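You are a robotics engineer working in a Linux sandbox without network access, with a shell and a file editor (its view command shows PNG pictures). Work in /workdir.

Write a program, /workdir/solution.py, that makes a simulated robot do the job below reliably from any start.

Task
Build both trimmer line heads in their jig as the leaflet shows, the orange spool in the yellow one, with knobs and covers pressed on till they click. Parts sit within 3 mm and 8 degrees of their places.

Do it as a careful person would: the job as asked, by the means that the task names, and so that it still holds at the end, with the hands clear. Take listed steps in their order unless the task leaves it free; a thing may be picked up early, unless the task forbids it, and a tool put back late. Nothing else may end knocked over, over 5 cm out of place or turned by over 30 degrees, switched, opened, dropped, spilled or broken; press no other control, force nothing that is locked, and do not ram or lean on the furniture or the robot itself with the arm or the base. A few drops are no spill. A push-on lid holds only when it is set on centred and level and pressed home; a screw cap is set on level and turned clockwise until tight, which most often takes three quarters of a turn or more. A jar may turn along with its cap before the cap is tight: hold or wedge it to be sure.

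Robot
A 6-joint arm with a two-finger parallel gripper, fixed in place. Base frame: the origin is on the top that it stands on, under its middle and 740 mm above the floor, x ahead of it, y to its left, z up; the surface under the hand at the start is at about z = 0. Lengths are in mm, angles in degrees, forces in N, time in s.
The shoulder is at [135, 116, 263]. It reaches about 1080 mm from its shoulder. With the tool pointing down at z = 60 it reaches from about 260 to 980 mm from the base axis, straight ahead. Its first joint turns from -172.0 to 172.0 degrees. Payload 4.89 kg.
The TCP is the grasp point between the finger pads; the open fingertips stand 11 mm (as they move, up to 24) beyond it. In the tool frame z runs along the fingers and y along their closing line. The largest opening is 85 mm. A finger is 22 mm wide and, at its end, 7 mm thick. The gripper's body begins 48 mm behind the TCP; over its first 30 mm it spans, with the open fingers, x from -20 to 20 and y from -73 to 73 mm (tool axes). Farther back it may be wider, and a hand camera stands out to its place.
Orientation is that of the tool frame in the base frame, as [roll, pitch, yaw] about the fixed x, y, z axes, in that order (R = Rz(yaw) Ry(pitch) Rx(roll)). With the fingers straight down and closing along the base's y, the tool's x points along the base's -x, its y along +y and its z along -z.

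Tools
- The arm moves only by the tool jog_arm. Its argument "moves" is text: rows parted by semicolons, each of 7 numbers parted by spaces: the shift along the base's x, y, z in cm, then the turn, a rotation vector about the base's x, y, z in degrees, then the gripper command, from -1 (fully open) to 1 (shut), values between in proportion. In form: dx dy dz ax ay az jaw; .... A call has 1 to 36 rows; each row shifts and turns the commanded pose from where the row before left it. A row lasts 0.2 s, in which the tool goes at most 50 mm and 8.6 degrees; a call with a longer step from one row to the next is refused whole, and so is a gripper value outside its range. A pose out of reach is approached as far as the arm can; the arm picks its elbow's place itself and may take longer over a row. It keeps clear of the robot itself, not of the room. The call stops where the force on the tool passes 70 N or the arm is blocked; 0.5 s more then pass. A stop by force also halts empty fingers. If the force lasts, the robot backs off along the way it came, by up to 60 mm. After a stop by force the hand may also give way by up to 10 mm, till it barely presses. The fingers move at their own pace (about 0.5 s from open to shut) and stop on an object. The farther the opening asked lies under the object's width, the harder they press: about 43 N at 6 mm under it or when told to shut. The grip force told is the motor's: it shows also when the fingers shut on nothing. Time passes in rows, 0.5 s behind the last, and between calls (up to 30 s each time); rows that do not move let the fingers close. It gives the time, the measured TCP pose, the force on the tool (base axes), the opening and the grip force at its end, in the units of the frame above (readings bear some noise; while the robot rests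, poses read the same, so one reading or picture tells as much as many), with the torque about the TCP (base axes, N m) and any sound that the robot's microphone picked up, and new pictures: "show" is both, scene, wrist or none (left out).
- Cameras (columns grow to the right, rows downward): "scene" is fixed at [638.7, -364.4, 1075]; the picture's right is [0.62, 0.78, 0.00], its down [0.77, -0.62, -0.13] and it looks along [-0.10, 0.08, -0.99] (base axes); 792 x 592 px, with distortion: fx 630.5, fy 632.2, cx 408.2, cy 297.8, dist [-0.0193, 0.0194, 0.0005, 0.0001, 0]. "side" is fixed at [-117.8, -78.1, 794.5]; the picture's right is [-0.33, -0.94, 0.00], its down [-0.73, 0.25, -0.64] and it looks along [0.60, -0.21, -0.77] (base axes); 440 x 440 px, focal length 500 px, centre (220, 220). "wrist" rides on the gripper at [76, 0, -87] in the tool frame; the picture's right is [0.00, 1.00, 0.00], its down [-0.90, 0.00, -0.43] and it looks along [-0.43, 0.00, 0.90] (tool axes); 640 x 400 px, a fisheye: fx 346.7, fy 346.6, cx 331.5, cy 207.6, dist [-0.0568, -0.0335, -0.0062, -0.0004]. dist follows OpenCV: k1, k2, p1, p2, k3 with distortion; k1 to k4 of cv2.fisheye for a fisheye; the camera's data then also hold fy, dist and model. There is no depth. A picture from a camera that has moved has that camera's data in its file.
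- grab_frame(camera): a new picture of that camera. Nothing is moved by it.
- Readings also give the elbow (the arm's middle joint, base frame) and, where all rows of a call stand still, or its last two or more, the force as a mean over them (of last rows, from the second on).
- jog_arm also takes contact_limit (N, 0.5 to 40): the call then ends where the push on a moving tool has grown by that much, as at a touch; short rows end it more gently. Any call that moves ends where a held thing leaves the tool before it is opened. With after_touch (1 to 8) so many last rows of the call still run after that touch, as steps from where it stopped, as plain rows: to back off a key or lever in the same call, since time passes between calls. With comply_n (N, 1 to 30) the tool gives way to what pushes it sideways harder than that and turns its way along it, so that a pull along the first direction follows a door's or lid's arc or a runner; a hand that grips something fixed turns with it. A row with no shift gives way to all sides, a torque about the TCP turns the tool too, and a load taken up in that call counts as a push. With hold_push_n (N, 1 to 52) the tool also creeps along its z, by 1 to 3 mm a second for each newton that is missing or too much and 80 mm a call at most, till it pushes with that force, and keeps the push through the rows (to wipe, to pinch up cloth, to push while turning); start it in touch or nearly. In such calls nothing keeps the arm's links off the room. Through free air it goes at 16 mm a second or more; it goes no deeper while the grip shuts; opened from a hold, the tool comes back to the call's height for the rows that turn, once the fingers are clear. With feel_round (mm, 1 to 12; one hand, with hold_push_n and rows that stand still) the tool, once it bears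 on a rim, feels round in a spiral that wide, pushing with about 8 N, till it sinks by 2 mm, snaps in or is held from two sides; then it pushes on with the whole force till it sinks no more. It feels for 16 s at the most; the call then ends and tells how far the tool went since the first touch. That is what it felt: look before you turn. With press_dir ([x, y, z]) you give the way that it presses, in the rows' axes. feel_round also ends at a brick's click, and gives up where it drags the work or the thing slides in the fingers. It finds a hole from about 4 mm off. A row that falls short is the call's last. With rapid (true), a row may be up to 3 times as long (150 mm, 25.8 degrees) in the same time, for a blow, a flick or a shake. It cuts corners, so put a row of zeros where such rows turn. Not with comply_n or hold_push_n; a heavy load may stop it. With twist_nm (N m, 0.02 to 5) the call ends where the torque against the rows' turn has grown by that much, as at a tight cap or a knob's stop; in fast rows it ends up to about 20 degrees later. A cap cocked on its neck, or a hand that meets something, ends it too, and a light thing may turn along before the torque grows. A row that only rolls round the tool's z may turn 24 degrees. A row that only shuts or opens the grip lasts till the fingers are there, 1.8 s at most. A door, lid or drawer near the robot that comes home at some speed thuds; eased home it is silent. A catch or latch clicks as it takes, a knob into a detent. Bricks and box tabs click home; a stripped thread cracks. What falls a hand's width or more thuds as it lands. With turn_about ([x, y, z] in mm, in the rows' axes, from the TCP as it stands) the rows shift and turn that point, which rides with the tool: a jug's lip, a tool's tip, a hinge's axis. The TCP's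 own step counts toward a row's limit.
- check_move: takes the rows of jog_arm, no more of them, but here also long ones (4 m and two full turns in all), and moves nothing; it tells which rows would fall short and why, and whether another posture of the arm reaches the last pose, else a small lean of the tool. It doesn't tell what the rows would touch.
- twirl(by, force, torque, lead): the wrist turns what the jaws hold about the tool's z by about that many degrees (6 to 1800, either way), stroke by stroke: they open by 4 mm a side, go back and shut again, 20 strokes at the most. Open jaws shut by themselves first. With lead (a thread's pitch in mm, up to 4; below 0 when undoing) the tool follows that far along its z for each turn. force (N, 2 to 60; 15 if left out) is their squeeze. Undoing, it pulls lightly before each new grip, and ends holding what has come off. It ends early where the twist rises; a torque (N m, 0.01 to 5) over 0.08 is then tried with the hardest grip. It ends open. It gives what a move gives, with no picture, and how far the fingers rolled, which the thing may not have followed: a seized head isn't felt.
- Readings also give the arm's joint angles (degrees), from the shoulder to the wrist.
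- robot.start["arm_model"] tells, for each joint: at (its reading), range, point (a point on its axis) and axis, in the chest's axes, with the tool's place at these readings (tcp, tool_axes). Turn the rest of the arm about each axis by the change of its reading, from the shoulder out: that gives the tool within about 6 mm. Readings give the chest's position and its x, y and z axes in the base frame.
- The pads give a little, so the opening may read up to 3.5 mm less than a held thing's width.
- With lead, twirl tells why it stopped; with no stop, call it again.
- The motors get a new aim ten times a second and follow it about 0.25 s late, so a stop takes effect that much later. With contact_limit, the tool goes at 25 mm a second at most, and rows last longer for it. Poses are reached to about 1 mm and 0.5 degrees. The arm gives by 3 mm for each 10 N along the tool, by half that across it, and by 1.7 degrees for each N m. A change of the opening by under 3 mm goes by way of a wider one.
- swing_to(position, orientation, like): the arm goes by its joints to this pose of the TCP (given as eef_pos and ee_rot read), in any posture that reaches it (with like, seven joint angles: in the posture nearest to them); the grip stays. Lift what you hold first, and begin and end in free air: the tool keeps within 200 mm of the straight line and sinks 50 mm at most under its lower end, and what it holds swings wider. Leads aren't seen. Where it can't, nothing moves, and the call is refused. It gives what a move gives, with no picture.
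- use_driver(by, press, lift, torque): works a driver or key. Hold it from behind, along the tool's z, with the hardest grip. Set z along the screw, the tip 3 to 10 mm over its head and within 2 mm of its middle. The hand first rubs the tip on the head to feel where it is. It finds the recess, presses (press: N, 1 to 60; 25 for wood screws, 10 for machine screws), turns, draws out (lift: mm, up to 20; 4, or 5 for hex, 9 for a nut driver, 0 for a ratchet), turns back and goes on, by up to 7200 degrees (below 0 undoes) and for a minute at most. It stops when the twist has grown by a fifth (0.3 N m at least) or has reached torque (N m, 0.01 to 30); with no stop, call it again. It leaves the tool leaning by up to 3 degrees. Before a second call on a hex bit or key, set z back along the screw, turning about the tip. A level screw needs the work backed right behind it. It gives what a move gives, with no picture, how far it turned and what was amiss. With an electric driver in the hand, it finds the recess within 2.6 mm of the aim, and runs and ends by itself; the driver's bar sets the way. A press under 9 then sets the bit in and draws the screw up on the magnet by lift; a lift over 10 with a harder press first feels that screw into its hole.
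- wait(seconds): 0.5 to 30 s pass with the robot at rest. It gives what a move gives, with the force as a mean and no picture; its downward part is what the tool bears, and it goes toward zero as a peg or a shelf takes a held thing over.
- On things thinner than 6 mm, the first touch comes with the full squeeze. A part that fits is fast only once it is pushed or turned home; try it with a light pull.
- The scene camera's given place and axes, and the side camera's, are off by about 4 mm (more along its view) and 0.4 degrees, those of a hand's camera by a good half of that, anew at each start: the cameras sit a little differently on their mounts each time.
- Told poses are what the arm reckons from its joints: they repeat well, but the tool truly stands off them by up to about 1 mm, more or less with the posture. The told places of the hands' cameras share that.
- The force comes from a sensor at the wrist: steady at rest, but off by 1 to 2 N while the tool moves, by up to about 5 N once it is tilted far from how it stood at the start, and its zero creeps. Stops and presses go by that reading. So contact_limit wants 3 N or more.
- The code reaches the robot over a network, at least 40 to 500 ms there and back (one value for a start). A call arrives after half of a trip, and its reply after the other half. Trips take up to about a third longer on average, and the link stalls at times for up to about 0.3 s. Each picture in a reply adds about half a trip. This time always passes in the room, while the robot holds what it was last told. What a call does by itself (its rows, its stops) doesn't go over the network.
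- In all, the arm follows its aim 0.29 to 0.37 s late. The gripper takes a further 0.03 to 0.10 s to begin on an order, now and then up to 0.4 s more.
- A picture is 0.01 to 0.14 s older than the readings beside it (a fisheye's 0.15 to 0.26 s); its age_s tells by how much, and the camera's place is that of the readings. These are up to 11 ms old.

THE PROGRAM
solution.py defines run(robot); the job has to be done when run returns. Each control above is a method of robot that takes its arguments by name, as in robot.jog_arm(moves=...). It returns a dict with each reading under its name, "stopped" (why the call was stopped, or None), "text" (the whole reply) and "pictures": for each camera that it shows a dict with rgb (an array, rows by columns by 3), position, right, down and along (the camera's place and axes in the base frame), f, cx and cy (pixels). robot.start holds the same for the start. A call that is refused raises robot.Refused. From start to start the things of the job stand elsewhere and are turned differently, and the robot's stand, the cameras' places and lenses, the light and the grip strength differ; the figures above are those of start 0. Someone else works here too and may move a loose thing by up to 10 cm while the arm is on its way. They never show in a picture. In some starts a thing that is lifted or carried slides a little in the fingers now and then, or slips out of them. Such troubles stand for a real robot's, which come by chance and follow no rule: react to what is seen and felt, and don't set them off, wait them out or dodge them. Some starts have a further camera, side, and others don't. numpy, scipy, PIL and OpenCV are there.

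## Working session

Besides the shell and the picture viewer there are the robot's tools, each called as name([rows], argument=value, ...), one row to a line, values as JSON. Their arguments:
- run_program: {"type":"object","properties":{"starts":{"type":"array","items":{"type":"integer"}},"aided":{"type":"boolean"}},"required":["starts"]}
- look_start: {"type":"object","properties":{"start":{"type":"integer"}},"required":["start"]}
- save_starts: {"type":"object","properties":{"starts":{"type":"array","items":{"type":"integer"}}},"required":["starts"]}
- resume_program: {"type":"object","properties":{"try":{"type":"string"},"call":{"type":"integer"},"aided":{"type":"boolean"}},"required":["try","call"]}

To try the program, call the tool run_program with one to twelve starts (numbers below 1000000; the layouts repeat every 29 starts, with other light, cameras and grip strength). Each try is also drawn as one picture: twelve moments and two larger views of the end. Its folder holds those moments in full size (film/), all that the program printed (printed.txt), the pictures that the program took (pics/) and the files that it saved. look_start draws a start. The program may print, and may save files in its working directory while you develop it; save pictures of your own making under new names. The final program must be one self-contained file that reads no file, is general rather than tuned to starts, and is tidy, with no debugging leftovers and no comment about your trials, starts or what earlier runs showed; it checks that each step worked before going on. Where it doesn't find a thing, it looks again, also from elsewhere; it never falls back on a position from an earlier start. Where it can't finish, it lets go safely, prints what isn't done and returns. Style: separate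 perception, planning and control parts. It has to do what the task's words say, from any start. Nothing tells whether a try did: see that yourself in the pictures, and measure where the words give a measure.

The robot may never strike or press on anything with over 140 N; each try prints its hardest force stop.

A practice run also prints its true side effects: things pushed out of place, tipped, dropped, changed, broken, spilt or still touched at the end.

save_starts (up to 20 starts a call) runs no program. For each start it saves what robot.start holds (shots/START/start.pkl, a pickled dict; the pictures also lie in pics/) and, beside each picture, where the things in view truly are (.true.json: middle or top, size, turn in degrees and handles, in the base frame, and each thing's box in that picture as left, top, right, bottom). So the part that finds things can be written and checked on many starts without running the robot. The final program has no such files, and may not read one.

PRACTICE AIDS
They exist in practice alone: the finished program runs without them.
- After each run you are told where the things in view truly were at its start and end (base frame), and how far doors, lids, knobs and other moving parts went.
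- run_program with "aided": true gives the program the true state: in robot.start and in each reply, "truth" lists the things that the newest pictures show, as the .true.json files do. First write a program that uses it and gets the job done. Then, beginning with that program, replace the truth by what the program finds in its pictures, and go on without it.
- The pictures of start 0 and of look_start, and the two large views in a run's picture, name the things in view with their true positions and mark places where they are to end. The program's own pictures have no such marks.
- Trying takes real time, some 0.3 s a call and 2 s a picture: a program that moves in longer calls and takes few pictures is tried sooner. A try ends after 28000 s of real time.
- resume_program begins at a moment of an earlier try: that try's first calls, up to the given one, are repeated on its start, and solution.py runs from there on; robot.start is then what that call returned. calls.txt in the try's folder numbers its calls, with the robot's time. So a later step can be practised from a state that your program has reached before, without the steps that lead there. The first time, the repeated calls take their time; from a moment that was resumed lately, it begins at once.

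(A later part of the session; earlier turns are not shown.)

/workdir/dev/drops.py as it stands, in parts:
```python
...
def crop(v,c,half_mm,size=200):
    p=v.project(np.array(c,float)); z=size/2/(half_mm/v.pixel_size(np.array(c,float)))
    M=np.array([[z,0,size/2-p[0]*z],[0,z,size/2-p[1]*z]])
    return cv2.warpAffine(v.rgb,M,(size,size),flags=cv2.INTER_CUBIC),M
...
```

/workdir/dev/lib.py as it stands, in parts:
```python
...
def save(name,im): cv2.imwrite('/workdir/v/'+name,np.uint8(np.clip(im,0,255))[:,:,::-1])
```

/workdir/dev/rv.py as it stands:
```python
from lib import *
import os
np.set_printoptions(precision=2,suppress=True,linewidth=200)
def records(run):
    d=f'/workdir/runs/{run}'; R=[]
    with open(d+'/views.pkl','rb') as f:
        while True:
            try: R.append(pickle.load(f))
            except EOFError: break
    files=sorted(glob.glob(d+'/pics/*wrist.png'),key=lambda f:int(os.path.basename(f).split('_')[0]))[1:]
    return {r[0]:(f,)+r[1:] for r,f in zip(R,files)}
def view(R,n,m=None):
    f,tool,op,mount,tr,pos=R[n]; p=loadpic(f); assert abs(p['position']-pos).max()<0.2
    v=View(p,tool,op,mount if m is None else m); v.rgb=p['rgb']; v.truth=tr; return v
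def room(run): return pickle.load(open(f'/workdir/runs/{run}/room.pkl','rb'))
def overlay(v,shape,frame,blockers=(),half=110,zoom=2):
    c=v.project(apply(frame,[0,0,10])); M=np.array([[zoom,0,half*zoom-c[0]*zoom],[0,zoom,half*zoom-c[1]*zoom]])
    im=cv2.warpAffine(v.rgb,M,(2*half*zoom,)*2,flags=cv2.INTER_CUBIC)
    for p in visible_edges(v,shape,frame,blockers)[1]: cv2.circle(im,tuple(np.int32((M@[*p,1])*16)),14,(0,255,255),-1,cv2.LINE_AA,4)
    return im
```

```bash
cd /workdir; python3 dev/summ.py 019 | grep -v "2 checks\|has slipped out" | sed "s/\[('[a-z ]*housing', [^)]*), \(('\)/[\1/" | cut -c1-200
```

```text
019_start30 placed 14 t 1054.80
  184.30 p34 eyelet yellow: TRUTH injected eyelet at [ 606. -326.   10.]
  198.70 p38 eyelet yellow: FOUND eyelet (True, array([ 629.4, -318.9,   19.7]), 85) [('line eyelet', [630.0, -319.0, 20.0], 136.0, 90, [14.0, 25.0])]
  255.00 p43 eyelet yellow: FOUND eyelet (True, array([ 601.2, -424.7,    5.9]), 84) [('line eyelet', [602.0, -425.0, 6.0], -140.0, 90, [0.0, 11.0])]
  426.70 p65 spring yellow: TROUBLE the spring does not sit in the fingers as it did
  454.30 p68 spring yellow: TRUTH injected spring at [ 604. -281.   10.]
  469.60 p72 spring yellow: FOUND spring (True, array([ 603.7, -281.5,   22. ]), 1) [('coil spring', [604.0, -281.0, 22.0], 100.0, 0, [14.0, 30.0]), ('line eyelet', [579.0, -299.0, 31.0], 180.0
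  555.50 p81 spring red: TRUTH injected spring at [ 460. -263.   10.]
  571.70 p85 spring red: FOUND spring (False, array([ 428. , -190.4,    8. ]), 0) [('coil spring', [429.0, -190.0, 8.0], -37.0, 0, [0.0, 16.0])]
  637.20 p94 orange spool yellow: TRUTH injected orange spool at [ 679. -293.   10.]
  653.10 p98 orange spool yellow: FOUND orange spool (False, array([ 729.4, -306.8,   20. ]), 0) [('orange line spool', [730.0, -306.0, 20.0], -104.0, 0, [0.0, 40.0])]
  713.90 p107 green spool red: TRUTH injected green spool at [ 501. -342.   10.]
  729.60 p111 green spool red: FOUND green spool (True, array([ 522.5, -404.9,   19.1]), 140) [('green line spool', [523.0, -404.0, 21.0], -144.0, 139, [-21.0, 63.0])]
  791.20 p116 green spool red: FOUND green spool (False, array([ 697.9, -419.4,   20. ]), 0) [('green line spool', [699.0, -419.0, 20.0], 65.0, 0, [0.0, 40.0])]
  1008.70 p150 red cover red: FOUND red cover (False, array([ 464.3, -428.4,    9.5]), 0) [('red cover', [465.0, -428.0, 10.0], 108.0, 0, [0.0, 19.0])]
019_start31 placed 6 t 1014.20
  277.00 p45 eyelet red: TRUTH injected eyelet at [ 443. -287.   10.]
  293.00 p49 eyelet red: FOUND eyelet (True, array([ 337.7, -257.2,    5.9]), 89) [('line eyelet', [337.0, -259.0, 6.0], 33.0, 90, [0.0, 11.0]), ('coil spring', [317.0, -269.0, 8.0], 116.0, 0, [0.0, 1
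  345.40 p54 eyelet red: FOUND eyelet (True, array([ 386.2, -182.3,    6.1]), 89) [('line eyelet', [386.0, -184.0, 6.0], -47.0, 90, [0.0, 11.0])]
  463.80 p69 spring yellow: TRUTH injected spring at [ 631. -273.   10.]
  478.30 p73 spring yellow: FOUND spring (True, array([ 351.6, -355.5,   35.2]), 15) [('green line spool', [352.0, -357.0, 20.0], -152.0, 0, [0.0, 40.0])]
  499.90 p73 spring yellow: TROUBLE the arm stopped on its way: stopped in row 1: the force on the tool passed its limit at 70 N (the readings are from after the stop); the commanded pose is now the m
  502.60 p73 spring yellow: TROUBLE the arm stopped on its way: stopped in row 7: the force on the tool passed its limit at 70 N (the readings are from after the stop); the commanded pose is now the m
  505.10 p73 spring yellow: TROUBLE the arm stopped on its way: stopped in row 6: the force on the tool passed its limit at 70 N (the readings are from after the stop); the commanded pose is now the m
  519.30 p75 spring yellow: TROUBLE the spring is not where it was seen
  558.10 p83 spring yellow: TROUBLE the spring does not sit in the fingers as it did
  643.70 p98 spring yellow: TROUBLE it does not go into its seat
  731.60 p113 spring yellow: TROUBLE it does not go into its seat
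  818.60 p128 spring yellow: TROUBLE it does not go into its seat
  837.00 p132 spring yellow: FOUND spring (True, array([ 632.3, -283.9,   16.5]), 62) [('coil spring', [632.0, -282.0, 23.0], 171.0, 90, [10.0, 36.0])]
  837.00 p132 spring yellow: TROUBLE the spring is out of the hand's reach
  866.40 p136 spring yellow: FOUND spring (True, array([ 631.8, -280.7,   22.9]), 78) [('coil spring', [632.0, -282.0, 23.0], 171.0, 90, [10.0, 36.0])]
  912.70 p140 spring yellow: FOUND spring (True, array([ 629.5, -216.1,   11.5]), 80) [('coil spring', [630.0, -217.0, 9.0], 85.0, 90, [-4.0, 22.0])]
  955.00 p145 spring yellow: FOUND spring (True, array([ 671.7, -179.3,    6.5]), 88) [('coil spring', [671.0, -181.0, 9.0], 92.0, 90, [-4.0, 22.0])]
  1002.80 p149 spring yellow: TROUBLE the spring does not sit in the fingers as it did
019_start33 placed 14 t 789.90
  347.00 p60 spring red: TRUTH injected spring at [ 257. -548.   10.]
  361.40 p64 spring red: FOUND spring (True, array([ 257.1, -548.2,   22.7]), 2) [('line eyelet', [250.0, -529.0, 31.0], -90.0, 0, [23.0, 40.0]), ('red housing', [250.0, -568.0, 27.0], 90.0, 0, [10.0,
  579.00 p93 knob red: TRUTH injected knob at [ 274. -603.   10.]
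  598.20 p98 knob red: FOUND knob (True, array([ 366.5, -699.8,   12.5]), 180) [('bump knob', [367.0, -700.0, 12.0], 93.0, 180, [0.0, 24.0])]
  651.90 p102 knob red: FOUND knob (True, array([ 228.3, -687.2,   17.6]), 103) [('bump knob', [229.0, -687.0, 18.0], -126.0, 103, [-9.0, 44.0])]
019_start35 placed 14 t 919.50
  72.60 p13 yellow housing yellow: TRUTH injected yellow housing at [ 548. -280.   10.]
  86.80 p17 yellow housing yellow: FOUND yellow housing (True, array([ 548.8, -279.7,   33.8]), 0) [('yellow housing', [549.0, -280.0, 34.0], -180.0, 0, [17.0, 51.0])]
  176.60 p31 red housing red: FOUND red housing (False, array([ 126.1, -300. ,   17. ]), 0) [('red housing', [126.0, -300.0, 17.0], 19.0, 0, [0.0, 34.0])]
  337.00 p56 eyelet red: TROUBLE the eyelet does not sit in the fingers as it did
  423.50 p71 spring yellow: TRUTH injected spring at [ 486. -306.   10.]
  438.30 p75 spring yellow: FOUND spring (True, array([ 498.6, -303.9,   23.4]), 90) [('coil spring', [499.0, -304.0, 23.0], -93.0, 90, [11.0, 35.0]), ('line eyelet', [479.0, -299.0, 31.0], -
  560.70 p90 orange spool yellow: TRUTH injected orange spool at [ 540. -312.   10.]
  565.10 p91 orange spool yellow: TROUBLE the orange spool does not sit in the fingers as it did
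  582.30 p95 orange spool yellow: FOUND orange spool (True, array([ 512.9, -306.2,   44.2]), 25) [('coil spring', [519.0, -300.0, 22.0], 168.0, 0, [14.0, 30.0]), ('orange line spool', [513.0, -306
  649.00 p102 green spool red: TROUBLE the green spool is not where it was seen
  671.70 p108 green spool red: FOUND green spool (False, array([448.3, -38. ,  20. ]), 0) [('green line spool', [448.0, -38.0, 20.0], 18.0, 0, [0.0, 40.0])]
  735.90 p117 knob yellow: TRUTH injected knob at [ 483. -303.   10.]
  751.30 p121 knob yellow: FOUND knob (True, array([ 486.8, -303.1,   54.6]), 15) [('line eyelet', [479.0, -300.0, 31.0], 180.0, 0, [23.0, 40.0]), ('bump knob', [487.0, -303.0, 55.0], 82.0, 13, [39.0,
019_start36 placed 14 t 945.40
  289.40 p50 eyelet red: TRUTH injected eyelet at [ 254. -608.   10.]
  303.20 p54 eyelet red: FOUND eyelet (True, array([ 249.6, -611.5,   43.7]), 59) [('line eyelet', [249.0, -611.0, 47.0], 78.0, 53, [33.0, 61.0])]
  381.90 p63 spring yellow: TRUTH injected spring at [ 265. -441.   10.]
  396.70 p67 spring yellow: FOUND spring (True, array([ 265. , -440.3,   22.1]), 2) [('coil spring', [265.0, -441.0, 22.0], 7.0, 0, [14.0, 30.0])]
  535.70 p84 orange spool yellow: TRUTH injected orange spool at [ 270. -378.   10.]
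  551.40 p88 orange spool yellow: FOUND orange spool (True, array([ 257.1, -341.2,   25.7]), 12) [('orange line spool', [257.0, -342.0, 26.0], 31.0, 12, [-2.0, 54.0])]
  620.40 p96 green spool red: TROUBLE the green spool is not where it was seen
  639.30 p101 green spool red: FOUND green spool (False, array([ 287.9, -748.1,   20. ]), 0) [('green line spool', [287.0, -748.0, 20.0], 180.0, 0, [0.0, 40.0])]
  668.80 p105 green spool red: TRUTH injected green spool at [ 218. -569.   10.]
  682.10 p109 green spool red: FOUND green spool (True, array([ 219.2, -569. ,   64.1]), 0) [('green line spool', [219.0, -569.0, 64.0], -179.0, 0, [44.0, 84.0])]
  761.60 p118 knob yellow: TRUTH injected knob at [ 232. -431.   10.]
  776.40 p122 knob yellow: FOUND knob (True, array([ 227.4, -432.1,   57.1]), 53) [('coil spring', [251.0, -431.0, 22.0], 158.0, 0, [14.0, 30.0]), ('orange line spool', [250.0, -431.0, 38.0],
019_start38 placed 14 t 1044.10
  212.50 p34 eyelet yellow: TRUTH injected eyelet at [ 305. -346.   10.]
  216.90 p35 eyelet yellow: TROUBLE the eyelet does not sit in the fingers as it did
  360.80 p62 spring yellow: TRUTH injected spring at [ 267. -393.   10.]
  375.60 p66 spring yellow: FOUND None None [('orange line spool', [445.0, -479.0, 20.0], 98.0, 0, [0.0, 40.0])]
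  391.60 p69 spring yellow: FOUND spring (True, array([ 277.9, -391.6,   24. ]), 84) [('coil spring', [277.0, -391.0, 23.0], -68.0, 90, [11.0, 35.0])]
  466.90 p77 spring red: TROUBLE the spring has moved
  489.30 p82 spring red: FOUND spring (False, array([411., -93.,   8.]), 0) [('coil spring', [411.0, -93.0, 8.0], 148.0, 0, [0.0, 16.0])]
  516.30 p85 spring red: TRUTH injected spring at [ 278. -531.   10.]
  531.30 p89 spring red: FOUND spring (True, array([ 278.8, -531.1,   24.4]), 4) [('coil spring', [278.0, -531.0, 22.0], 150.0, 0, [14.0, 30.0]), ('red housing', [300.0, -518.0, 27.0], -90.0, 0, [10.0
  598.50 p98 spring red: FOUND spring (False, array([ 180., -498.,    8.]), 0) [('coil spring', [180.0, -498.0, 8.0], 158.0, 0, [0.0, 16.0])]
  708.70 p117 green spool red: FOUND green spool (False, array([ 201.5, -601.2,   20. ]), 0) [('green line spool', [201.0, -601.0, 20.0], -98.0, 0, [0.0, 40.0])]
  837.70 p134 knob red: TRUTH injected knob at [ 302. -545.   10.]
  853.40 p138 knob red: FOUND knob (False, array([ 291.9, -672.4,   12. ]), 0) [('bump knob', [292.0, -672.0, 12.0], 36.0, 0, [0.0, 24.0])]
  919.80 p147 yellow cover yellow: TRUTH injected yellow cover at [ 357. -414.   10.]
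  935.10 p151 yellow cover yellow: FOUND yellow cover (True, array([ 409.2, -414. ,   14.6]), 7) [('yellow cover', [409.0, -414.0, 15.0], -35.0, 7, [-2.0, 32.0])]
019_start40 placed 14 t 1384.70
  81.50 p13 yellow housing yellow: TROUBLE the yellow housing does not sit in the fingers as it did
  115.20 p16 yellow housing yellow: TRUTH injected yellow housing at [ 353. -353.   10.]
  133.00 p20 yellow housing yellow: FOUND yellow housing (True, array([ 355.4, -346.4,   32.1]), 6) [('yellow housing', [355.0, -346.0, 32.0], -102.0, 6, [9.0, 56.0])]
  400.80 p57 eyelet red: FOUND eyelet (False, array([ 275.3, -795. ,    8.2]), 0) [('line eyelet', [275.0, -794.0, 8.0], 29.0, 0, [0.0, 17.0])]
  435.50 p60 eyelet red: TRUTH injected eyelet at [ 321. -487.   10.]
  454.10 p64 eyelet red: FOUND eyelet (True, array([ 318.6, -501.1,   19.8]), 90) [('line eyelet', [300.0, -478.0, 31.0], 90.0, 0, [23.0, 40.0]), ('line eyelet', [318.0, -501.0, 20.0], 103.0, 90, [14.
  507.00 p68 eyelet red: FOUND eyelet (True, array([ 419.1, -462.8,    6.1]), 88) [('line eyelet', [419.0, -462.0, 6.0], 91.0, 90, [0.0, 11.0])]
  662.00 p87 spring red: FOUND spring (True, array([ 241. , -631.6,    7.7]), 89) [('coil spring', [241.0, -631.0, 9.0], 40.0, 90, [0.0, 18.0])]
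  719.40 p90 spring red: TRUTH injected spring at [ 317. -540.   10.]
  738.80 p94 spring red: FOUND spring (True, array([ 316.7, -538.8,   23.3]), 1) [('line eyelet', [300.0, -557.0, 31.0], 90.0, 180, [23.0, 40.0]), ('coil spring', [317.0, -539.0, 22.0], 27.0, 180, [14
  796.40 p98 spring red: TROUBLE the spring does not sit in the fingers as it did
  1002.10 p118 green spool red: TRUTH injected green spool at [ 299. -575.   10.]
  1023.90 p122 green spool red: FOUND green spool (True, array([ 332.7, -604.1,   26.3]), 13) [('green line spool', [333.0, -604.0, 26.0], -134.0, 14, [-3.0, 55.0])]
  1120.50 p131 knob yellow: TRUTH injected knob at [ 314. -352.   10.]
  1138.70 p135 knob yellow: FOUND knob (True, array([ 311.6, -356.5,   53.4]), 10) [('line eyelet', [300.0, -343.0, 31.0], -90.0, 0, [23.0, 40.0]), ('bump knob', [311.0, -356.0, 55.0], -79.0, 10, [38.
  1289.80 p152 yellow cover yellow: FOUND yellow cover (False, array([ 439.6, -150.3,    9.5]), 0) [('yellow cover', [440.0, -150.0, 10.0], 83.0, 0, [0.0, 19.0])]
019_start44 placed 14 t 901.70
  185.40 p36 eyelet yellow: TRUTH injected eyelet at [ 566. -266.   10.]
  198.90 p40 eyelet yellow: FOUND eyelet (True, array([ 544.3, -245.9,   20.2]), 89) [('line eyelet', [544.0, -245.0, 20.0], -43.0, 90, [14.0, 25.0])]
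  248.50 p45 eyelet yellow: FOUND eyelet (True, array([ 498.4, -130.5,    6.3]), 88) [('line eyelet', [498.0, -130.0, 6.0], -173.0, 90, [0.0, 11.0])]
  340.50 p54 eyelet red: TRUTH injected eyelet at [ 445. -225.   10.]
  354.00 p58 eyelet red: FOUND eyelet (True, array([ 454. , -246.5,   21. ]), 83) [('line eyelet', [453.0, -247.0, 20.0], -72.0, 90, [14.0, 25.0]), ('red housing', [432.0, -250.0, 27.0], 180.0, 0, [10
  401.40 p63 eyelet red: FOUND eyelet (True, array([ 501. , -131. ,    6.1]), 89) [('line eyelet', [500.0, -130.0, 6.0], -178.0, 90, [0.0, 11.0])]
  514.50 p79 spring yellow: TROUBLE the spring does not sit in the fingers as it did
  570.00 p88 spring red: TRUTH injected spring at [ 444. -274.   10.]
  584.10 p92 spring red: FOUND spring (True, array([ 443.8, -274.7,   22.5]), 3) [('coil spring', [443.0, -274.0, 22.0], -76.0, 0, [14.0, 30.0])]
  791.50 p125 yellow cover yellow: TRUTH injected yellow cover at [ 566. -296.   10.]
  806.30 p129 yellow cover yellow: FOUND yellow cover (True, array([ 581.6, -363.1,   14.4]), 7) [('yellow cover', [581.0, -363.0, 15.0], 125.0, 7, [-2.0, 32.0])]
```

```bash
cd /workdir && for s in 019_start31 019_start38 018_start26; do grep -n "stray\|^lying\|^standing\|^FOUND\|TRUTH" runs/$s/log.txt | cut -c1-150 | head -24; echo; done; grep -n "'pic': \(6[0-9]\|70\)}" runs/019_start31/log.txt | cut -c1-110
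```

```text
334:TRUTH injected eyelet at [ 443. -287.   10.]
342:  stray [ 339.84 -260.22   11.25] 14.97 False False
349:lying (array([ 337.7 , -257.22,    5.95]), np.float64(90.79828557221708), np.float64(0.5484304109786153), np.float64(2.207541335658747))
350:standing spring 0.31
351:FOUND eyelet (True, array([ 337.7, -257.2,    5.9]), 89) [('line eyelet', [337.0, -259.0, 6.0], 33.0, 90, [0.0, 11.0]), ('coil spring', [317.0, -2
370:  stray [ 386.67 -184.82   11.25] 14.29 False False
377:lying (array([ 386.18, -182.35,    6.09]), np.float64(91.0036203307214), np.float64(0.46183577758371536), np.float64(1.9333823302057511))
378:standing None None
379:FOUND eyelet (True, array([ 386.2, -182.3,    6.1]), 89) [('line eyelet', [386.0, -184.0, 6.0], -47.0, 90, [0.0, 11.0])]
501:TRUTH injected spring at [ 631. -273.   10.]
508:  stray [ 375.07 -341.88   11.  ] 7.18 False False
509:  stray [ 626.3  -277.63   22.38] 16.65 False False
510:  stray [ 483.19 -252.86   22.38] 5.35 False False
517:lying (array([ 351.63, -355.52,   35.23]), np.float64(14.86356522976538), np.float64(0.411140702977933), np.float64(1.110044467741267))
518:standing None None
519:FOUND spring (True, array([ 351.6, -355.5,   35.2]), 15) [('green line spool', [352.0, -357.0, 20.0], -152.0, 0, [0.0, 40.0])]
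900:  stray [ 630.92 -280.16   22.38] 18.23 False False
907:lying (array([ 632.26, -283.9 ,   16.53]), np.float64(62.24944574690697), np.float64(0.3342421853877365), np.float64(0.9209554631507538))
908:standing None None
909:FOUND spring (True, array([ 632.3, -283.9,   16.5]), 62) [('yellow housing', [618.0, -300.0, 27.0], 0.0, 0, [10.0, 44.0]), ('coil spring', [632.0,
915:  stray [ 632.31 -280.75   22.38] 18.56 False False
922:lying (array([ 631.82, -280.71,   22.9 ]), np.float64(77.86075412864393), np.float64(0.3436555901209935), np.float64(1.0848955994996585))
923:standing None None
924:FOUND spring (True, array([ 631.8, -280.7,   22.9]), 78) [('yellow housing', [618.0, -300.0, 27.0], 0.0, 0, [10.0, 44.0]), ('coil spring', [632.0,

228:TRUTH injected eyelet at [ 305. -346.   10.]
423:TRUTH injected spring at [ 267. -393.   10.]
430:  stray [ 418.57 -478.84   11.  ] 5.35 False False
431:  stray [ 277.93 -393.55   22.38] 16.28 False False
438:lying None
439:standing None None
440:FOUND None None [('orange line spool', [445.0, -479.0, 20.0], 98.0, 0, [0.0, 40.0])]
447:lying (array([ 277.94, -391.57,   23.99]), np.float64(83.76721010839404), np.float64(0.3702697150046949), np.float64(1.1202443921318321))
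448:standing None None
449:FOUND spring (True, array([ 277.9, -391.6,   24. ]), 84) [('yellow housing', [300.0, -381.0, 27.0], 90.0, 0, [10.0, 44.0]), ('coil spring', [277.0
522:  stray [410.7 -92.7  11. ] 11.76 False False
529:lying (array([411.44, -92.9 ,   9.29]), np.float64(4.32416914838379), np.float64(0.5503010930110387), np.float64(3.2977458119782592))
530:standing spring 3.10
531:FOUND spring (False, array([411., -93.,   8.]), 0) [('coil spring', [411.0, -93.0, 8.0], 148.0, 0, [0.0, 16.0])]
553:TRUTH injected spring at [ 278. -531.   10.]
560:  stray [ 276.78 -527.75   22.38] 18.35 False False
567:lying (array([ 278.82, -531.12,   24.38]), np.float64(3.79539258716638), np.float64(0.5879529583719557), np.float64(3.4132948398286036))
568:standing None None
569:FOUND spring (True, array([ 278.8, -531.1,   24.4]), 4) [('coil spring', [278.0, -531.0, 22.0], 150.0, 0, [14.0, 30.0]), ('red housing', [300.0, -
616:  stray [ 179.35 -499.75   11.  ] 12.61 False False
623:lying (array([ 180.26, -497.99,    8.94]), np.float64(2.8253527466752364), np.float64(0.5217485546398715), np.float64(3.2566319246876505))
624:standing spring 3.31
625:FOUND spring (False, array([ 180., -498.,    8.]), 0) [('coil spring', [180.0, -498.0, 8.0], 158.0, 0, [0.0, 16.0])]
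733:  stray [ 202.09 -597.73   23.  ] 37.77 False False

406:TRUTH injected spring at [ 804. -139.   82.] row 2 15
414:  stray [ 781.79 -407.35   11.  ] 10.80 False False
421:lying None
422:standing None None
423:FOUND None None [('orange line spool', [761.0, -387.0, 20.0], 168.0, 0, [0.0, 40.0])]
426:  stray [ 831.79 -124.04   11.  ] 13.72 False False
433:lying (array([ 832.75, -123.57,    9.09]), np.float64(2.075804019030529), np.float64(0.5061256012475002), np.float64(2.89682575398399))
434:standing spring 2.74
435:FOUND spring (False, array([ 832.5, -123.4,    8. ]), 0) [('coil spring', [833.0, -124.0, 8.0], 144.0, 0, [0.0, 16.0])]
457:TRUTH injected spring at [ 511. -285.   81.] row 12 15
465:  stray [ 783.7 -406.3   11. ] 7.85 False False
466:  stray [ 568.45 -257.93   22.38] 13.08 False False
473:lying None
474:standing None None
475:FOUND None None [('orange line spool', [761.0, -387.0, 20.0], 168.0, 0, [0.0, 40.0])]
482:lying (array([ 570.75, -256.91,   18.68]), np.float64(2.8833872746512244), np.float64(0.47686153370007306), np.float64(2.6837570177122827))
483:standing None None
484:FOUND spring (True, array([ 570.8, -256.9,   18.7]), 3) [('coil spring', [571.0, -257.0, 18.0], -149.0, 0, [10.0, 26.0])]
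669:TRUTH injected knob at [ 879. -300.   97.] row 2 11
676:  stray [ 516.52 -299.49   28.38] 0.85 False False
682:  stray [ 903.81 -297.81   15.  ] 22.96 False False
690:lying (array([ 906.8 , -297.6 ,   10.81]), np.float64(0.35555183467372353), np.float64(0.6526218697786871), np.float64(2.907618816113297))
691:standing knob 2.85
692:FOUND knob (False, array([ 906.3, -297.7,   12. ]), 0) [('bump knob', [907.0, -298.0, 12.0], 33.0, 0, [0.0, 24.0])]

431:   > 408.60 [550.2, -298.9, 185.5] [179.7, 0.3, 90.2] F [-0.12, -0.31, -1.07] o 84.80 0.10   {'pic': 60}
435:   > 413.00 [812.1, -378.5, 93.7] [-179.6, -12.1, 3.0] F [-0.4, -0.06, -0.34] o 24.00 0.00   {'pic': 61}
440:   > 415.90 [868.8, -374.8, 49.7] [180.0, -0.2, 3.0] F [0.37, -0.61, -0.28] o 24.00 0.20   {'pic': 62}
448:   > 421.70 [868.5, -374.7, 29.0] [179.8, 0.3, 3.5] F [-0.14, -0.44, 0.19] o 11.60 22.70   {'pic': 63}
453:   > 427.40 [444.1, -298.4, 84.1] [179.8, 0.4, 90.2] F [0.33, -0.23, -0.92] o 11.60 23.10   {'pic': 64}
473:   > 441.70 [443.8, -298.5, 71.0] [180.0, 0.4, 89.5] F [-0.52, -0.54, -0.2] o 19.60 0.20   {'pic': 65}
478:   > 446.10 [551.2, -299.2, 185.5] [179.8, -0.2, 90.0] F [0.06, 0.01, -0.8] o 85.20 0.10   {'pic': 66}
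482:   > 449.60 [334.3, -321.5, 93.8] [180.0, -11.9, 105.0] F [0.76, -0.49, -0.54] o 30.80 0.10   {'pic': 67}
488:   > 452.70 [318.3, -268.3, 48.3] [180.0, -0.1, 90.3] F [-0.53, -0.5, -0.44] o 30.80 0.10   {'pic': 68}
494:   > 457.10 [318.3, -268.3, 27.9] [180.0, -0.1, 90.3] F [0.34, -1.07, -0.33] o 18.80 22.70   {'pic': 69}
507:   > 468.70 [551.3, -299.1, 185.4] [179.9, -0.1, 89.9] F [0.16, -0.31, -0.55] o 84.80 0.10   {'pic': 70}
```

```bash
cd /workdir/dev && cat > t19.py <<'E'
from drops import *
R=records('019_start31')
a,b=view(R,66),view(R,70)
row1=np.hstack([a.rgb,b.rgb])
ims=[crop(view(R,n),(632,-282,23),22,213)[0] for n in (130,131,132,134,135,136)]
row2=np.hstack(ims+[np.zeros((213,1280-6*213,3),np.uint8)])
save('a.png',np.vstack([row1,row2]))
E
python3 t19.py
```

```text
(no output)
```

View /workdir/v/a.png

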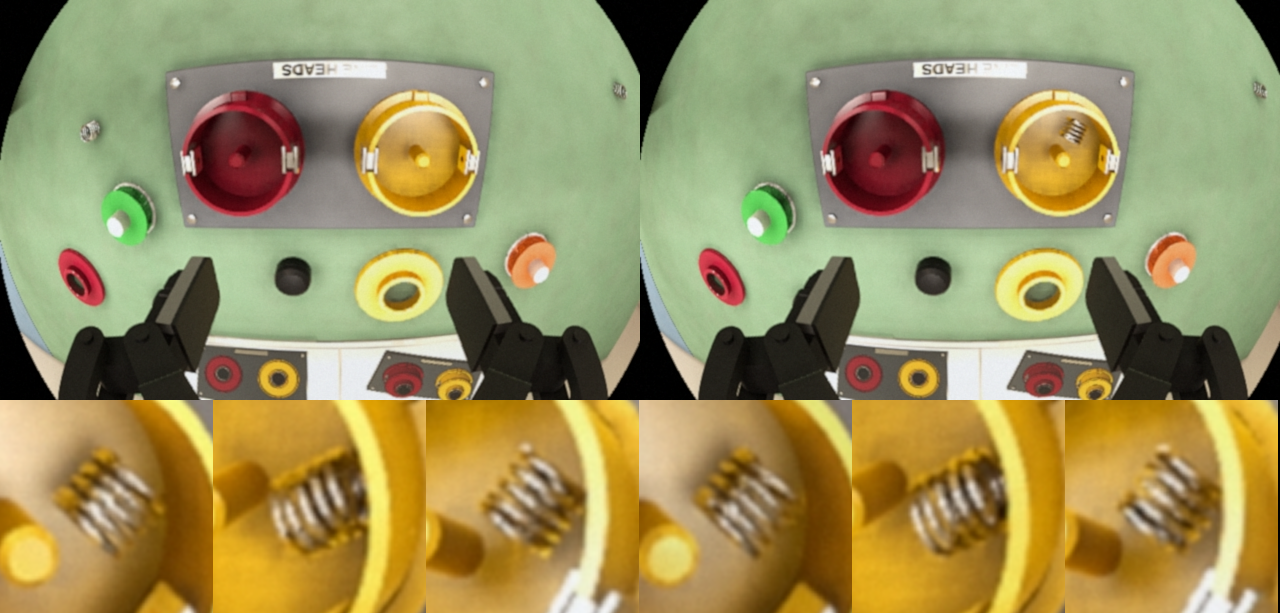

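```bash
cd /workdir && awk 'NR>924' runs/019_start31/log.txt | grep -v "^settle\|stock" | cut -c1-170 | head -75
```

```text
   cost 288.15
grasp spring (array([ 622.1 , -291.22,   42.69]), 47, 13, np.float64(13.0), np.False_, np.float64(29.4), np.float64(24.4))
   > 885.90 [623.5, -290.4, 69.1] [179.8, -12.9, 47.4] F [0.2, -0.3, -0.8] o 29.20 0.00   {'stops so far': '3, the hardest at 70 N'}
   > 887.30 [621.4, -291.0, 68.6] [179.9, -12.9, 47.4] F [-0.4, 0.2, -1.1] o 29.20 0.10   {'stops so far': '3, the hardest at 70 N'}
   > 888.70 [622.5, -291.7, 68.1] [-179.7, -13.1, 46.8] F [-0.2, 0.7, -0.5] o 29.20 0.10   {'stops so far': '3, the hardest at 70 N'}
   > 891.20 [622.8, -291.6, 43.4] [-179.6, -13.1, 46.8] F [-1.0, 0.3, 0.0] o 29.20 0.10 {'contact_limit': 5}  {'stops so far': '3, the hardest at 70 N'}
   > 892.40 [622.8, -291.7, 43.5] [-179.7, -13.1, 46.8] F [-0.76, -0.13, 0.21] o 24.40 23.20   {'stops so far': '3, the hardest at 70 N'}
   > 893.40 [622.5, -291.4, 54.6] [-179.6, -13.1, 46.8] F [-1.2, -0.3, -0.9] o 24.40 22.80   {'stops so far': '3, the hardest at 70 N'}
===== spring of the yellow head
   > 895.90 [589.0, -189.3, 46.8] [179.8, -13.0, 46.9] F [-0.9, -0.1, -1.0] o 24.40 23.00   {'stops so far': '3, the hardest at 70 N'}
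   > 897.20 [589.5, -190.0, 45.5] [179.8, -13.0, 46.9] F [0.4, 1.2, 0.7] o 24.40 22.60 {'contact_limit': 4} stopped in row 3: the force on the tool changed by as much as 
   > 898.40 [589.5, -190.0, 45.5] [179.8, -13.0, 46.9] F [0.12, 0.39, -0.82] o 32.00 0.10   {'stops so far': '3, the hardest at 70 N'}
   > 899.60 [589.2, -189.6, 60.8] [179.8, -13.0, 46.9] F [-0.9, 0.1, -1.1] o 32.00 0.00   {'stops so far': '3, the hardest at 70 N'}
SETDOWN [ 598.62 -179.16   24.87] [('coil spring', [586.0, -180.0, 8.0], -107.0, 0, [0.0, 16.0])]
   > 900.80 [589.1, -189.7, 80.0] [179.8, -13.0, 46.9] F [0.5, 0.0, -1.1] o 32.00 0.00   {'stops so far': '3, the hardest at 70 N'}
   > 902.70 [551.8, -298.8, 185.6] [179.7, -0.3, 90.1] F [-0.9, -0.3, -0.7] o 85.20 0.10   {'stops so far': '3, the hardest at 70 N'}
   > 903.70 [551.8, -298.7, 185.5] [179.7, -0.2, 90.0] F [-0.83, 0.1, -0.48] o 85.20 0.00   {'stops so far': '3, the hardest at 70 N', 'pic': 137}
  stray [ 626.16 -219.81   22.38] 12.64 False False
   > 905.80 [588.5, -285.5, 114.7] [-179.9, -0.1, 120.0] F [-0.5, -0.2, -0.6] o 85.20 0.10   {'stops so far': '3, the hardest at 70 N'}
   > 906.70 [588.3, -285.8, 115.1] [-179.9, -0.1, 120.0] F [-0.4, 0.33, -0.85] o 85.20 0.00   {'stops so far': '3, the hardest at 70 N', 'pic': 138}
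   > 908.60 [692.0, -181.8, 115.0] [-179.7, 0.0, 150.1] F [-1.1, -0.2, -0.3] o 85.20 0.10   {'stops so far': '3, the hardest at 70 N'}
   > 909.60 [691.9, -182.0, 115.0] [-179.8, 0.0, 150.0] F [-0.97, -0.13, -0.5] o 85.20 0.20   {'stops so far': '3, the hardest at 70 N', 'pic': 139}
   > 911.70 [718.3, -249.6, 91.8] [179.9, -23.8, 119.9] F [-0.3, 0.2, -0.7] o 85.20 0.10   {'stops so far': '3, the hardest at 70 N'}
   > 912.70 [718.7, -249.8, 91.7] [179.9, -23.8, 120.0] F [-0.31, 0.21, -0.07] o 85.20 0.10   {'stops so far': '3, the hardest at 70 N', 'pic': 140}
lying (array([ 629.49, -216.06,   11.46]), np.float64(80.0854970389931), np.float64(0.35215779586063256), np.float64(1.3335635580990157))
standing None None
FOUND spring (True, array([ 629.5, -216.1,   11.5]), 80) [('coil spring', [630.0, -217.0, 9.0], 85.0, 90, [-4.0, 22.0])]
   cost 207.58
grasp spring (array([ 629.41, -213.06,   32.73]), 91, 0, np.int64(0), np.False_, np.float64(32.0), np.float64(19.0))
   > 926.90 [629.2, -212.7, 55.4] [179.9, -0.1, 91.8] F [-0.1, 0.6, 0.3] o 31.60 0.00   {'stops so far': '3, the hardest at 70 N'}
   > 929.30 [629.6, -213.1, 33.0] [179.9, -0.1, 91.8] F [-0.5, -0.2, 0.3] o 31.60 0.00 {'contact_limit': 5}  {'stops so far': '3, the hardest at 70 N'}
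   > 930.50 [629.5, -212.9, 32.9] [179.9, -0.1, 91.8] F [-0.34, -0.03, 0.17] o 16.00 22.80   {'stops so far': '3, the hardest at 70 N'}
   > 931.50 [629.3, -212.9, 44.5] [179.9, -0.1, 91.8] F [-0.1, 0.3, -1.1] o 16.00 22.60   {'stops so far': '3, the hardest at 70 N'}
===== spring of the yellow head
   > 933.80 [670.5, -175.3, 46.8] [179.9, -0.1, 91.8] F [-0.4, 0.2, 0.2] o 16.00 22.60   {'stops so far': '3, the hardest at 70 N'}
   > 936.00 [670.8, -175.2, 32.5] [179.9, -0.1, 91.8] F [0.3, 0.0, 0.6] o 16.00 22.60 {'contact_limit': 4} stopped in row 8: the force on the tool changed by as much as w
   > 937.10 [670.8, -175.2, 32.4] [179.9, -0.1, 91.8] F [0.22, 0.15, -0.14] o 23.60 0.10   {'stops so far': '3, the hardest at 70 N'}
   > 938.30 [670.7, -175.2, 47.8] [179.9, -0.1, 91.8] F [-0.1, -0.3, -1.2] o 23.60 0.00   {'stops so far': '3, the hardest at 70 N'}
SETDOWN [ 670.79 -178.36   11.06] [('coil spring', [671.0, -181.0, 9.0], 92.0, 90, [-4.0, 22.0])]
   > 939.70 [670.6, -175.2, 78.2] [179.9, -0.1, 91.8] F [-0.1, -0.1, -0.6] o 23.60 0.00   {'stops so far': '3, the hardest at 70 N'}
   > 941.70 [550.9, -300.1, 186.4] [179.7, -0.3, 89.8] F [-0.9, 0.0, -0.8] o 85.20 0.10   {'stops so far': '3, the hardest at 70 N'}
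   > 942.70 [551.1, -299.7, 186.3] [179.9, -0.2, 89.9] F [-0.34, 0.17, -0.78] o 85.20 0.00   {'stops so far': '3, the hardest at 70 N', 'pic': 141}
   > 944.30 [550.5, -218.7, 185.5] [179.9, -14.7, 89.9] F [-0.3, -0.7, -0.6] o 85.20 0.10   {'stops so far': '3, the hardest at 70 N'}
   > 945.20 [550.8, -218.5, 185.4] [179.9, -14.8, 89.9] F [-0.14, -0.01, -0.5] o 85.20 0.00   {'stops so far': '3, the hardest at 70 N', 'pic': 142}
  stray [ 668.97 -181.2    11.  ] 12.81 False False
  stray [ 586.75 -179.76   11.  ] 4.56 False False
   > 948.00 [631.0, -247.0, 103.8] [-179.9, -0.2, 119.8] F [-0.2, 0.0, 0.1] o 85.20 0.00   {'stops so far': '3, the hardest at 70 N'}
   > 949.00 [631.0, -247.1, 103.7] [-179.9, -0.2, 119.9] F [-0.69, 0.17, -0.19] o 85.20 0.00   {'stops so far': '3, the hardest at 70 N', 'pic': 143}
   > 950.90 [735.1, -143.6, 103.4] [179.9, 0.0, 150.0] F [-0.2, 0.4, -0.1] o 85.20 0.00   {'stops so far': '3, the hardest at 70 N'}
   > 951.90 [735.1, -143.6, 103.2] [179.8, 0.1, 149.9] F [-0.11, 0.08, -0.38] o 85.20 0.00   {'stops so far': '3, the hardest at 70 N', 'pic': 144}
   > 954.00 [761.4, -211.1, 80.9] [-179.6, -23.9, 119.9] F [-0.2, -0.8, -0.8] o 85.20 0.10   {'stops so far': '3, the hardest at 70 N'}
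   > 955.00 [761.5, -210.9, 81.1] [-179.7, -24.0, 120.0] F [0.11, -0.71, -0.61] o 85.20 0.00   {'stops so far': '3, the hardest at 70 N', 'pic': 145}
lying (array([ 671.68, -179.28,    6.47]), np.float64(92.29782767098207), np.float64(0.43673417553743366), np.float64(1.8621493679700774))
standing spring 0.66
FOUND spring (True, array([ 671.7, -179.3,    6.5]), 88) [('coil spring', [671.0, -181.0, 9.0], 92.0, 90, [-4.0, 22.0])]
   cost 61.30
grasp spring (array([ 690.18, -178.16,   25.33]), -177, 51, np.int64(-33), np.True_, np.float64(31.6), np.float64(18.6))
   > 970.00 [690.7, -178.0, 49.3] [179.9, -50.9, -176.5] F [-0.3, -0.4, 1.4] o 31.60 0.20   {'stops so far': '3, the hardest at 70 N'}
   > 972.40 [690.8, -177.8, 25.1] [179.8, -51.0, -176.5] F [-0.6, -1.1, 1.0] o 31.60 0.00 {'contact_limit': 5}  {'stops so far': '3, the hardest at 70 N'}
   > 973.70 [690.9, -177.9, 25.1] [179.9, -50.9, -176.5] F [-0.5, -0.9, 1.02] o 19.20 22.70   {'stops so far': '3, the hardest at 70 N'}
   > 974.70 [690.7, -177.6, 37.1] [179.9, -50.9, -176.5] F [-1.1, -1.0, 0.2] o 19.20 22.80   {'stops so far': '3, the hardest at 70 N'}
===== spring of the yellow head
   > 979.00 [653.2, -154.9, 44.4] [179.9, 32.9, -176.8] F [-0.3, -0.6, -2.5] o 19.20 23.10   {'stops so far': '3, the hardest at 70 N'}
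   > 981.10 [653.3, -154.7, 31.2] [179.9, 32.9, -176.8] F [0.0, 0.1, -1.8] o 19.20 22.80 {'contact_limit': 4} stopped in row 6: the force on the tool changed by as much a
   > 982.30 [653.4, -154.6, 31.1] [180.0, 32.9, -176.5] F [-0.17, 0.1, -2.05] o 27.20 0.10   {'stops so far': '3, the hardest at 70 N'}
   > 983.50 [653.1, -154.7, 47.1] [180.0, 32.9, -176.5] F [0.2, 0.0, -2.7] o 27.20 0.10   {'stops so far': '3, the hardest at 70 N'}
SETDOWN [ 669.73 -153.98   10.03] [('coil spring', [666.0, -155.0, 8.0], 61.0, 180, [0.0, 16.0])]
grasp spring direct
   > 985.00 [653.3, -154.7, 80.2] [179.9, 32.8, -176.5] F [-0.6, -0.2, -3.0] o 27.20 0.00   {'stops so far': '3, the hardest at 70 N'}
   > 987.20 [725.3, -159.4, 95.2] [-180.0, -11.8, 174.3] F [-1.6, -0.4, -0.1] o 31.20 0.00   {'stops so far': '3, the hardest at 70 N'}
   > 988.20 [725.2, -159.5, 95.0] [-180.0, -11.8, 174.3] F [-1.17, -0.37, 0.21] o 31.20 0.10   {'stops so far': '3, the hardest at 70 N', 'pic': 146}
above spring (array([ 665.36, -153.81,    0.  ]), np.float64(-0.0026896171804963393), 0.8577437857105794) [('coil spring', [666.0, -155.0, 8.0], 61.0, 180, [0.0, 16.0])]
grasp spring direct
   > 990.10 [665.3, -154.8, 48.9] [-179.8, -0.2, -180.0] F [0.2, 0.2, -0.5] o 31.20 0.10   {'stops so far': '3, the hardest at 70 N'}
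   > 991.10 [665.1, -154.8, 48.6] [-179.8, -0.3, -180.0] F [-0.28, -0.22, -0.21] o 31.20 0.10   {'stops so far': '3, the hardest at 70 N', 'pic': 147}
```

```bash
cd /workdir && grep -h "^grasp.*array\|^SETDOWN" runs/019*/log.txt | sed 's/np.float64//g; s/np.int64//g; s/array//; s/np.True_/T/; s/np.False_/F/' | cut -c1-150 | head -90
```

```text
grasp eyelet (([ 620.97, -307.4 ,   43.46]), 126, -11, (-11.0), F, (29.5), (24.5))
SETDOWN [ 597.88 -420.34    5.85] [('line eyelet', [602.0, -425.0, 6.0], -140.0, 90, [0.0, 11.0])]
grasp eyelet (([ 595.27, -417.82,   28.32]), 130, -22, (51), T, (32.6), (19.6))
SETDOWN [ 646.29 -444.82   11.83] [('line eyelet', [650.0, -442.0, 8.0], -139.0, 180, [0.0, 17.0])]
SETDOWN [ 597.51 -180.26    8.04] [('coil spring', [599.0, -180.0, 8.0], 97.0, 0, [0.0, 16.0])]
grasp spring (([ 610.67, -288.03,   40.28]), 137, 0, (0), T, (24.0), (19.0))
SETDOWN [ 597.76 -181.01    8.38] [('coil spring', [598.0, -180.0, 8.0], 101.0, 0, [0.0, 16.0])]
grasp green spool (([ 522.37, -404.31,   39.93]), -81, -22, (51), F, (72.0), (59.0))
SETDOWN [ 669.3  -445.16   34.15] [('green line spool', [699.0, -419.0, 20.0], 65.0, 0, [0.0, 40.0])]
grasp knob (([ 856.25, -502.  ,   26.99]), -171, -11, (-11), T, (46.0), (33.0))
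grasp knob (([ 859.96, -497.75,   26.85]), -84, 13, (13), T, (46.0), (33.0))
SETDOWN [ 740.97 -445.16   11.55] [('bump knob', [742.0, -443.0, 12.0], 50.0, 0, [0.0, 24.0])]
grasp red housing (([ 225.19, -148.97,   36.94]), 138, 26, (26), T, (25.0), (12.0))
grasp red housing (([ 225.54, -149.05,   36.94]), 139, 26, (26), T, (24.9), (11.9))
SETDOWN [ 358.36 -107.15   16.87] [('red housing', [358.0, -109.0, 17.0], -87.0, 0, [0.0, 34.0])]
grasp eyelet (([ 366.36, -211.22,   26.65]), -74, 0, (0), T, (24.0), (11.0))
grasp eyelet (([ 366.54, -211.41,   26.65]), -74, 0, (0), T, (24.0), (11.0))
SETDOWN [ 382.51 -179.33    7.7 ] [('line eyelet', [382.0, -181.0, 8.0], 16.0, 0, [0.0, 17.0])]
grasp eyelet (([ 351.43, -253.25,   27.96]), 16, -33, (51), T, (32.4), (19.4))
grasp eyelet (([ 379.88, -175.81,   28.56]), 134, -22, (51), T, (32.6), (19.6))
SETDOWN [ 430.12 -178.48   10.23] [('line eyelet', [433.0, -180.0, 8.0], 179.0, 0, [0.0, 17.0])]
grasp spring (([ 355.63, -356.45,   53.04]), 167, 13, (0), T, (31.6), (18.6))
SETDOWN [ 454.76 -178.8    27.24] []
SETDOWN [ 598.75 -179.08    8.51] [('coil spring', [599.0, -180.0, 8.0], 100.0, 0, [0.0, 16.0])]
SETDOWN [ 598.48 -178.46    7.52] [('coil spring', [598.0, -179.0, 8.0], 26.0, 0, [0.0, 16.0])]
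SETDOWN [ 598.93 -177.91    8.32] [('coil spring', [599.0, -179.0, 8.0], -30.0, 0, [0.0, 16.0])]
grasp spring (([ 622.1 , -291.22,   42.69]), 47, 13, (13.0), F, (29.4), (24.4))
SETDOWN [ 598.62 -179.16   24.87] [('coil spring', [586.0, -180.0, 8.0], -107.0, 0, [0.0, 16.0])]
grasp spring (([ 629.41, -213.06,   32.73]), 91, 0, (0), F, (32.0), (19.0))
SETDOWN [ 670.79 -178.36   11.06] [('coil spring', [671.0, -181.0, 9.0], 92.0, 90, [-4.0, 22.0])]
grasp spring (([ 690.18, -178.16,   25.33]), -177, 51, (-33), T, (31.6), (18.6))
SETDOWN [ 669.73 -153.98   10.03] [('coil spring', [666.0, -155.0, 8.0], 61.0, 180, [0.0, 16.0])]
SETDOWN [ 598.83 -178.2    23.52] [('coil spring', [587.0, -180.0, 8.0], -107.0, 0, [0.0, 16.0]), ('coil spring', [608.0, -174.0, 9.0], 93.0, 90, [-4.
grasp eyelet (([  34.34, -475.92,   27.63]), -10, -11, (-11), T, (32.4), (19.4))
grasp eyelet (([  34.18, -475.04,   27.63]), -9, -11, (-11), T, (32.4), (19.4))
SETDOWN [ 130.04 -500.38    8.24] [('line eyelet', [130.0, -500.0, 8.0], 171.0, 0, [0.0, 17.0])]
grasp spring (([ 255.36, -553.95,   40.96]), -107, 0, (0), T, (27.1), (19.1))
SETDOWN [ 128.03 -522.91    8.39] [('coil spring', [129.0, -523.0, 8.0], -55.0, 0, [0.0, 16.0])]
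grasp orange spool (([ 125.28, -243.45,   49.76]), 76, 13, (13), T, (33.0), (20.0))
grasp orange spool (([ 126.24, -243.88,   49.76]), 90, 13, (13), T, (33.0), (20.0))
SETDOWN [ 153.52 -307.76   20.23] [('orange line spool', [154.0, -308.0, 20.0], 16.0, 0, [0.0, 40.0])]
grasp knob (([ 364.59, -709.04,   30.52]), -101, -33, (51), F, (46.0), (33.0))
SETDOWN [ 224.83 -692.26   17.8 ] [('bump knob', [229.0, -687.0, 18.0], -126.0, 103, [-9.0, 44.0])]
grasp knob (([ 238.98, -690.54,   30.29]), 163, 51, (-33), T, (46.0), (33.0))
SETDOWN [ 176.48 -691.59   16.6 ] [('bump knob', [172.0, -690.0, 12.0], -45.0, 0, [0.0, 24.0])]
grasp yellow housing (([ 548.78, -279.65,   55.6 ]), 104, 0, (0), T, (25.0), (12.0))
SETDOWN [ 523.02 -132.58   16.7 ] [('yellow housing', [523.0, -132.0, 17.0], -179.0, 0, [0.0, 34.0])]
grasp eyelet (([ 179.84, -515.31,   26.65]), 120, 0, (0), T, (24.0), (11.0))
grasp eyelet (([ 180.16, -515.19,   26.65]), 120, 0, (0), T, (24.0), (11.0))
SETDOWN [ 185.72 -443.92    8.61] [('line eyelet', [186.0, -444.0, 8.0], 30.0, 0, [0.0, 17.0])]
SETDOWN [ 425.64 -179.82    7.89] [('line eyelet', [426.0, -180.0, 8.0], 0.0, 0, [0.0, 17.0])]
grasp spring (([ 509.87, -303.27,   43.31]), 3, -22, (51), T, (25.5), (20.5))
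SETDOWN [ 473.65 -179.56   10.88] [('coil spring', [475.0, -176.0, 8.0], -104.0, 0, [0.0, 16.0])]
grasp orange spool (([ 507.66, -312.38,   73.36]), 50, 0, (-22), T, (33.0), (20.0))
SETDOWN [ 473.92 -156.21   21.72] [('orange line spool', [474.0, -156.0, 20.0], -83.0, 0, [0.0, 40.0])]
grasp knob (([ 485.93, -303.2 ,   70.07]), -176, 0, (-11), T, (46.0), (33.0))
SETDOWN [ 474.44 -179.96   11.48] [('bump knob', [475.0, -180.0, 12.0], 82.0, 0, [0.0, 24.0])]
grasp yellow housing (([  56.59, -469.81,   38.8 ]), -48, 0, (0), T, (24.8), (11.8))
grasp yellow housing (([  56.08, -469.97,   38.8 ]), -58, 0, (0), T, (25.0), (12.0))
SETDOWN [ 130.15 -307.54   16.89] [('yellow housing', [129.0, -308.0, 17.0], 63.0, 0, [0.0, 34.0])]
grasp red housing (([ 166.47, -909.34,   38.46]), 63, -11, (-11), T, (24.9), (11.9))
grasp red housing (([ 161.94, -911.25,   38.33]), -28, 13, (13), T, (24.9), (11.9))
SETDOWN [ 105.7  -691.6    16.54] [('red housing', [105.0, -692.0, 17.0], -103.0, 0, [0.0, 34.0])]
grasp eyelet (([ 234.28, -609.23,   56.18]), -8, 51, (-11), T, (26.6), (13.6))
SETDOWN [ 226.2  -691.64    7.85] [('line eyelet', [230.0, -693.0, 8.0], 82.0, 0, [0.0, 17.0])]
grasp spring (([ 262.78, -438.25,   40.39]), -43, 0, (0), T, (27.1), (19.1))
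SETDOWN [ 369.89 -524.28    7.93] [('coil spring', [370.0, -524.0, 8.0], 7.0, 0, [0.0, 16.0])]
grasp orange spool (([  28.73, -330.92,   48.9 ]), -35, -22, (-22), T, (33.0), (20.0))
grasp orange spool (([  29.94, -324.29,   48.9 ]), 22, -22, (-22), T, (33.0), (20.0))
SETDOWN [ 105.85 -356.28   20.66] [('orange line spool', [106.0, -356.0, 20.0], 37.0, 0, [0.0, 40.0])]
grasp orange spool (([ 257.13, -338.82,   55.72]), 89, 0, (13), T, (33.0), (20.0))
SETDOWN [ 322.1  -307.97   20.3 ] [('orange line spool', [323.0, -309.0, 20.0], 32.0, 0, [0.0, 40.0])]
grasp green spool (([ 219.22, -569.05,   94.34]), 48, 0, (0), T, (33.0), (20.0))
SETDOWN [ 106.02 -571.66   20.22] [('green line spool', [105.0, -572.0, 20.0], -179.0, 0, [0.0, 40.0])]
grasp knob (([ 223.34, -431.82,   71.18]), -3, 13, (-33), T, (46.0), (33.0))
SETDOWN [ 130.7  -451.28   14.1 ] [('bump knob', [131.0, -450.0, 12.0], -170.0, 0, [0.0, 24.0])]
grasp yellow housing (([352.74, -51.5 ,  33.8 ]), -74, 0, (0), T, (25.0), (12.0))
grasp yellow housing (([353.51, -46.02,  33.8 ]), -134, 0, (0), T, (25.0), (12.0))
SETDOWN [ 348.58 -114.9    16.13] [('yellow housing', [349.0, -115.0, 17.0], 66.0, 0, [0.0, 34.0])]
grasp eyelet (([ 201.32, -377.54,   26.5 ]), -172, 0, (0), T, (32.4), (19.4))
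grasp eyelet (([ 202.01, -377.78,   26.5 ]), -172, 0, (0), T, (32.4), (19.4))
SETDOWN [ 180.39 -402.29    8.13] [('line eyelet', [180.0, -402.0, 8.0], -172.0, 0, [0.0, 17.0])]
SETDOWN [ 298.53 -257.58   21.36] [('line eyelet', [305.0, -257.0, 8.0], -90.0, 0, [0.0, 17.0])]
grasp spring (([ 290.93, -386.11,   42.86]), 23, -22, (51), T, (26.5), (18.5))
SETDOWN [ 179.69 -401.74   11.25] [('coil spring', [179.0, -404.0, 8.0], 46.0, 0, [0.0, 16.0])]
grasp spring (([ 286.55, -525.6 ,   40.64]), -145, 0, (0), T, (24.0), (19.0))
SETDOWN [ 180.55 -498.42   10.28] [('coil spring', [180.0, -498.0, 8.0], 149.0, 0, [0.0, 16.0])]
grasp knob (([ 213.65, -178.76,   27.08]), 9, -22, (-22), T, (46.0), (33.0))
grasp knob (([ 214.05, -177.62,   27.08]), 8, -22, (-22), T, (46.0), (33.0))
SETDOWN [ 252.53 -234.65   11.69] [('bump knob', [252.0, -235.0, 12.0], 145.0, 0, [0.0, 24.0])]
```

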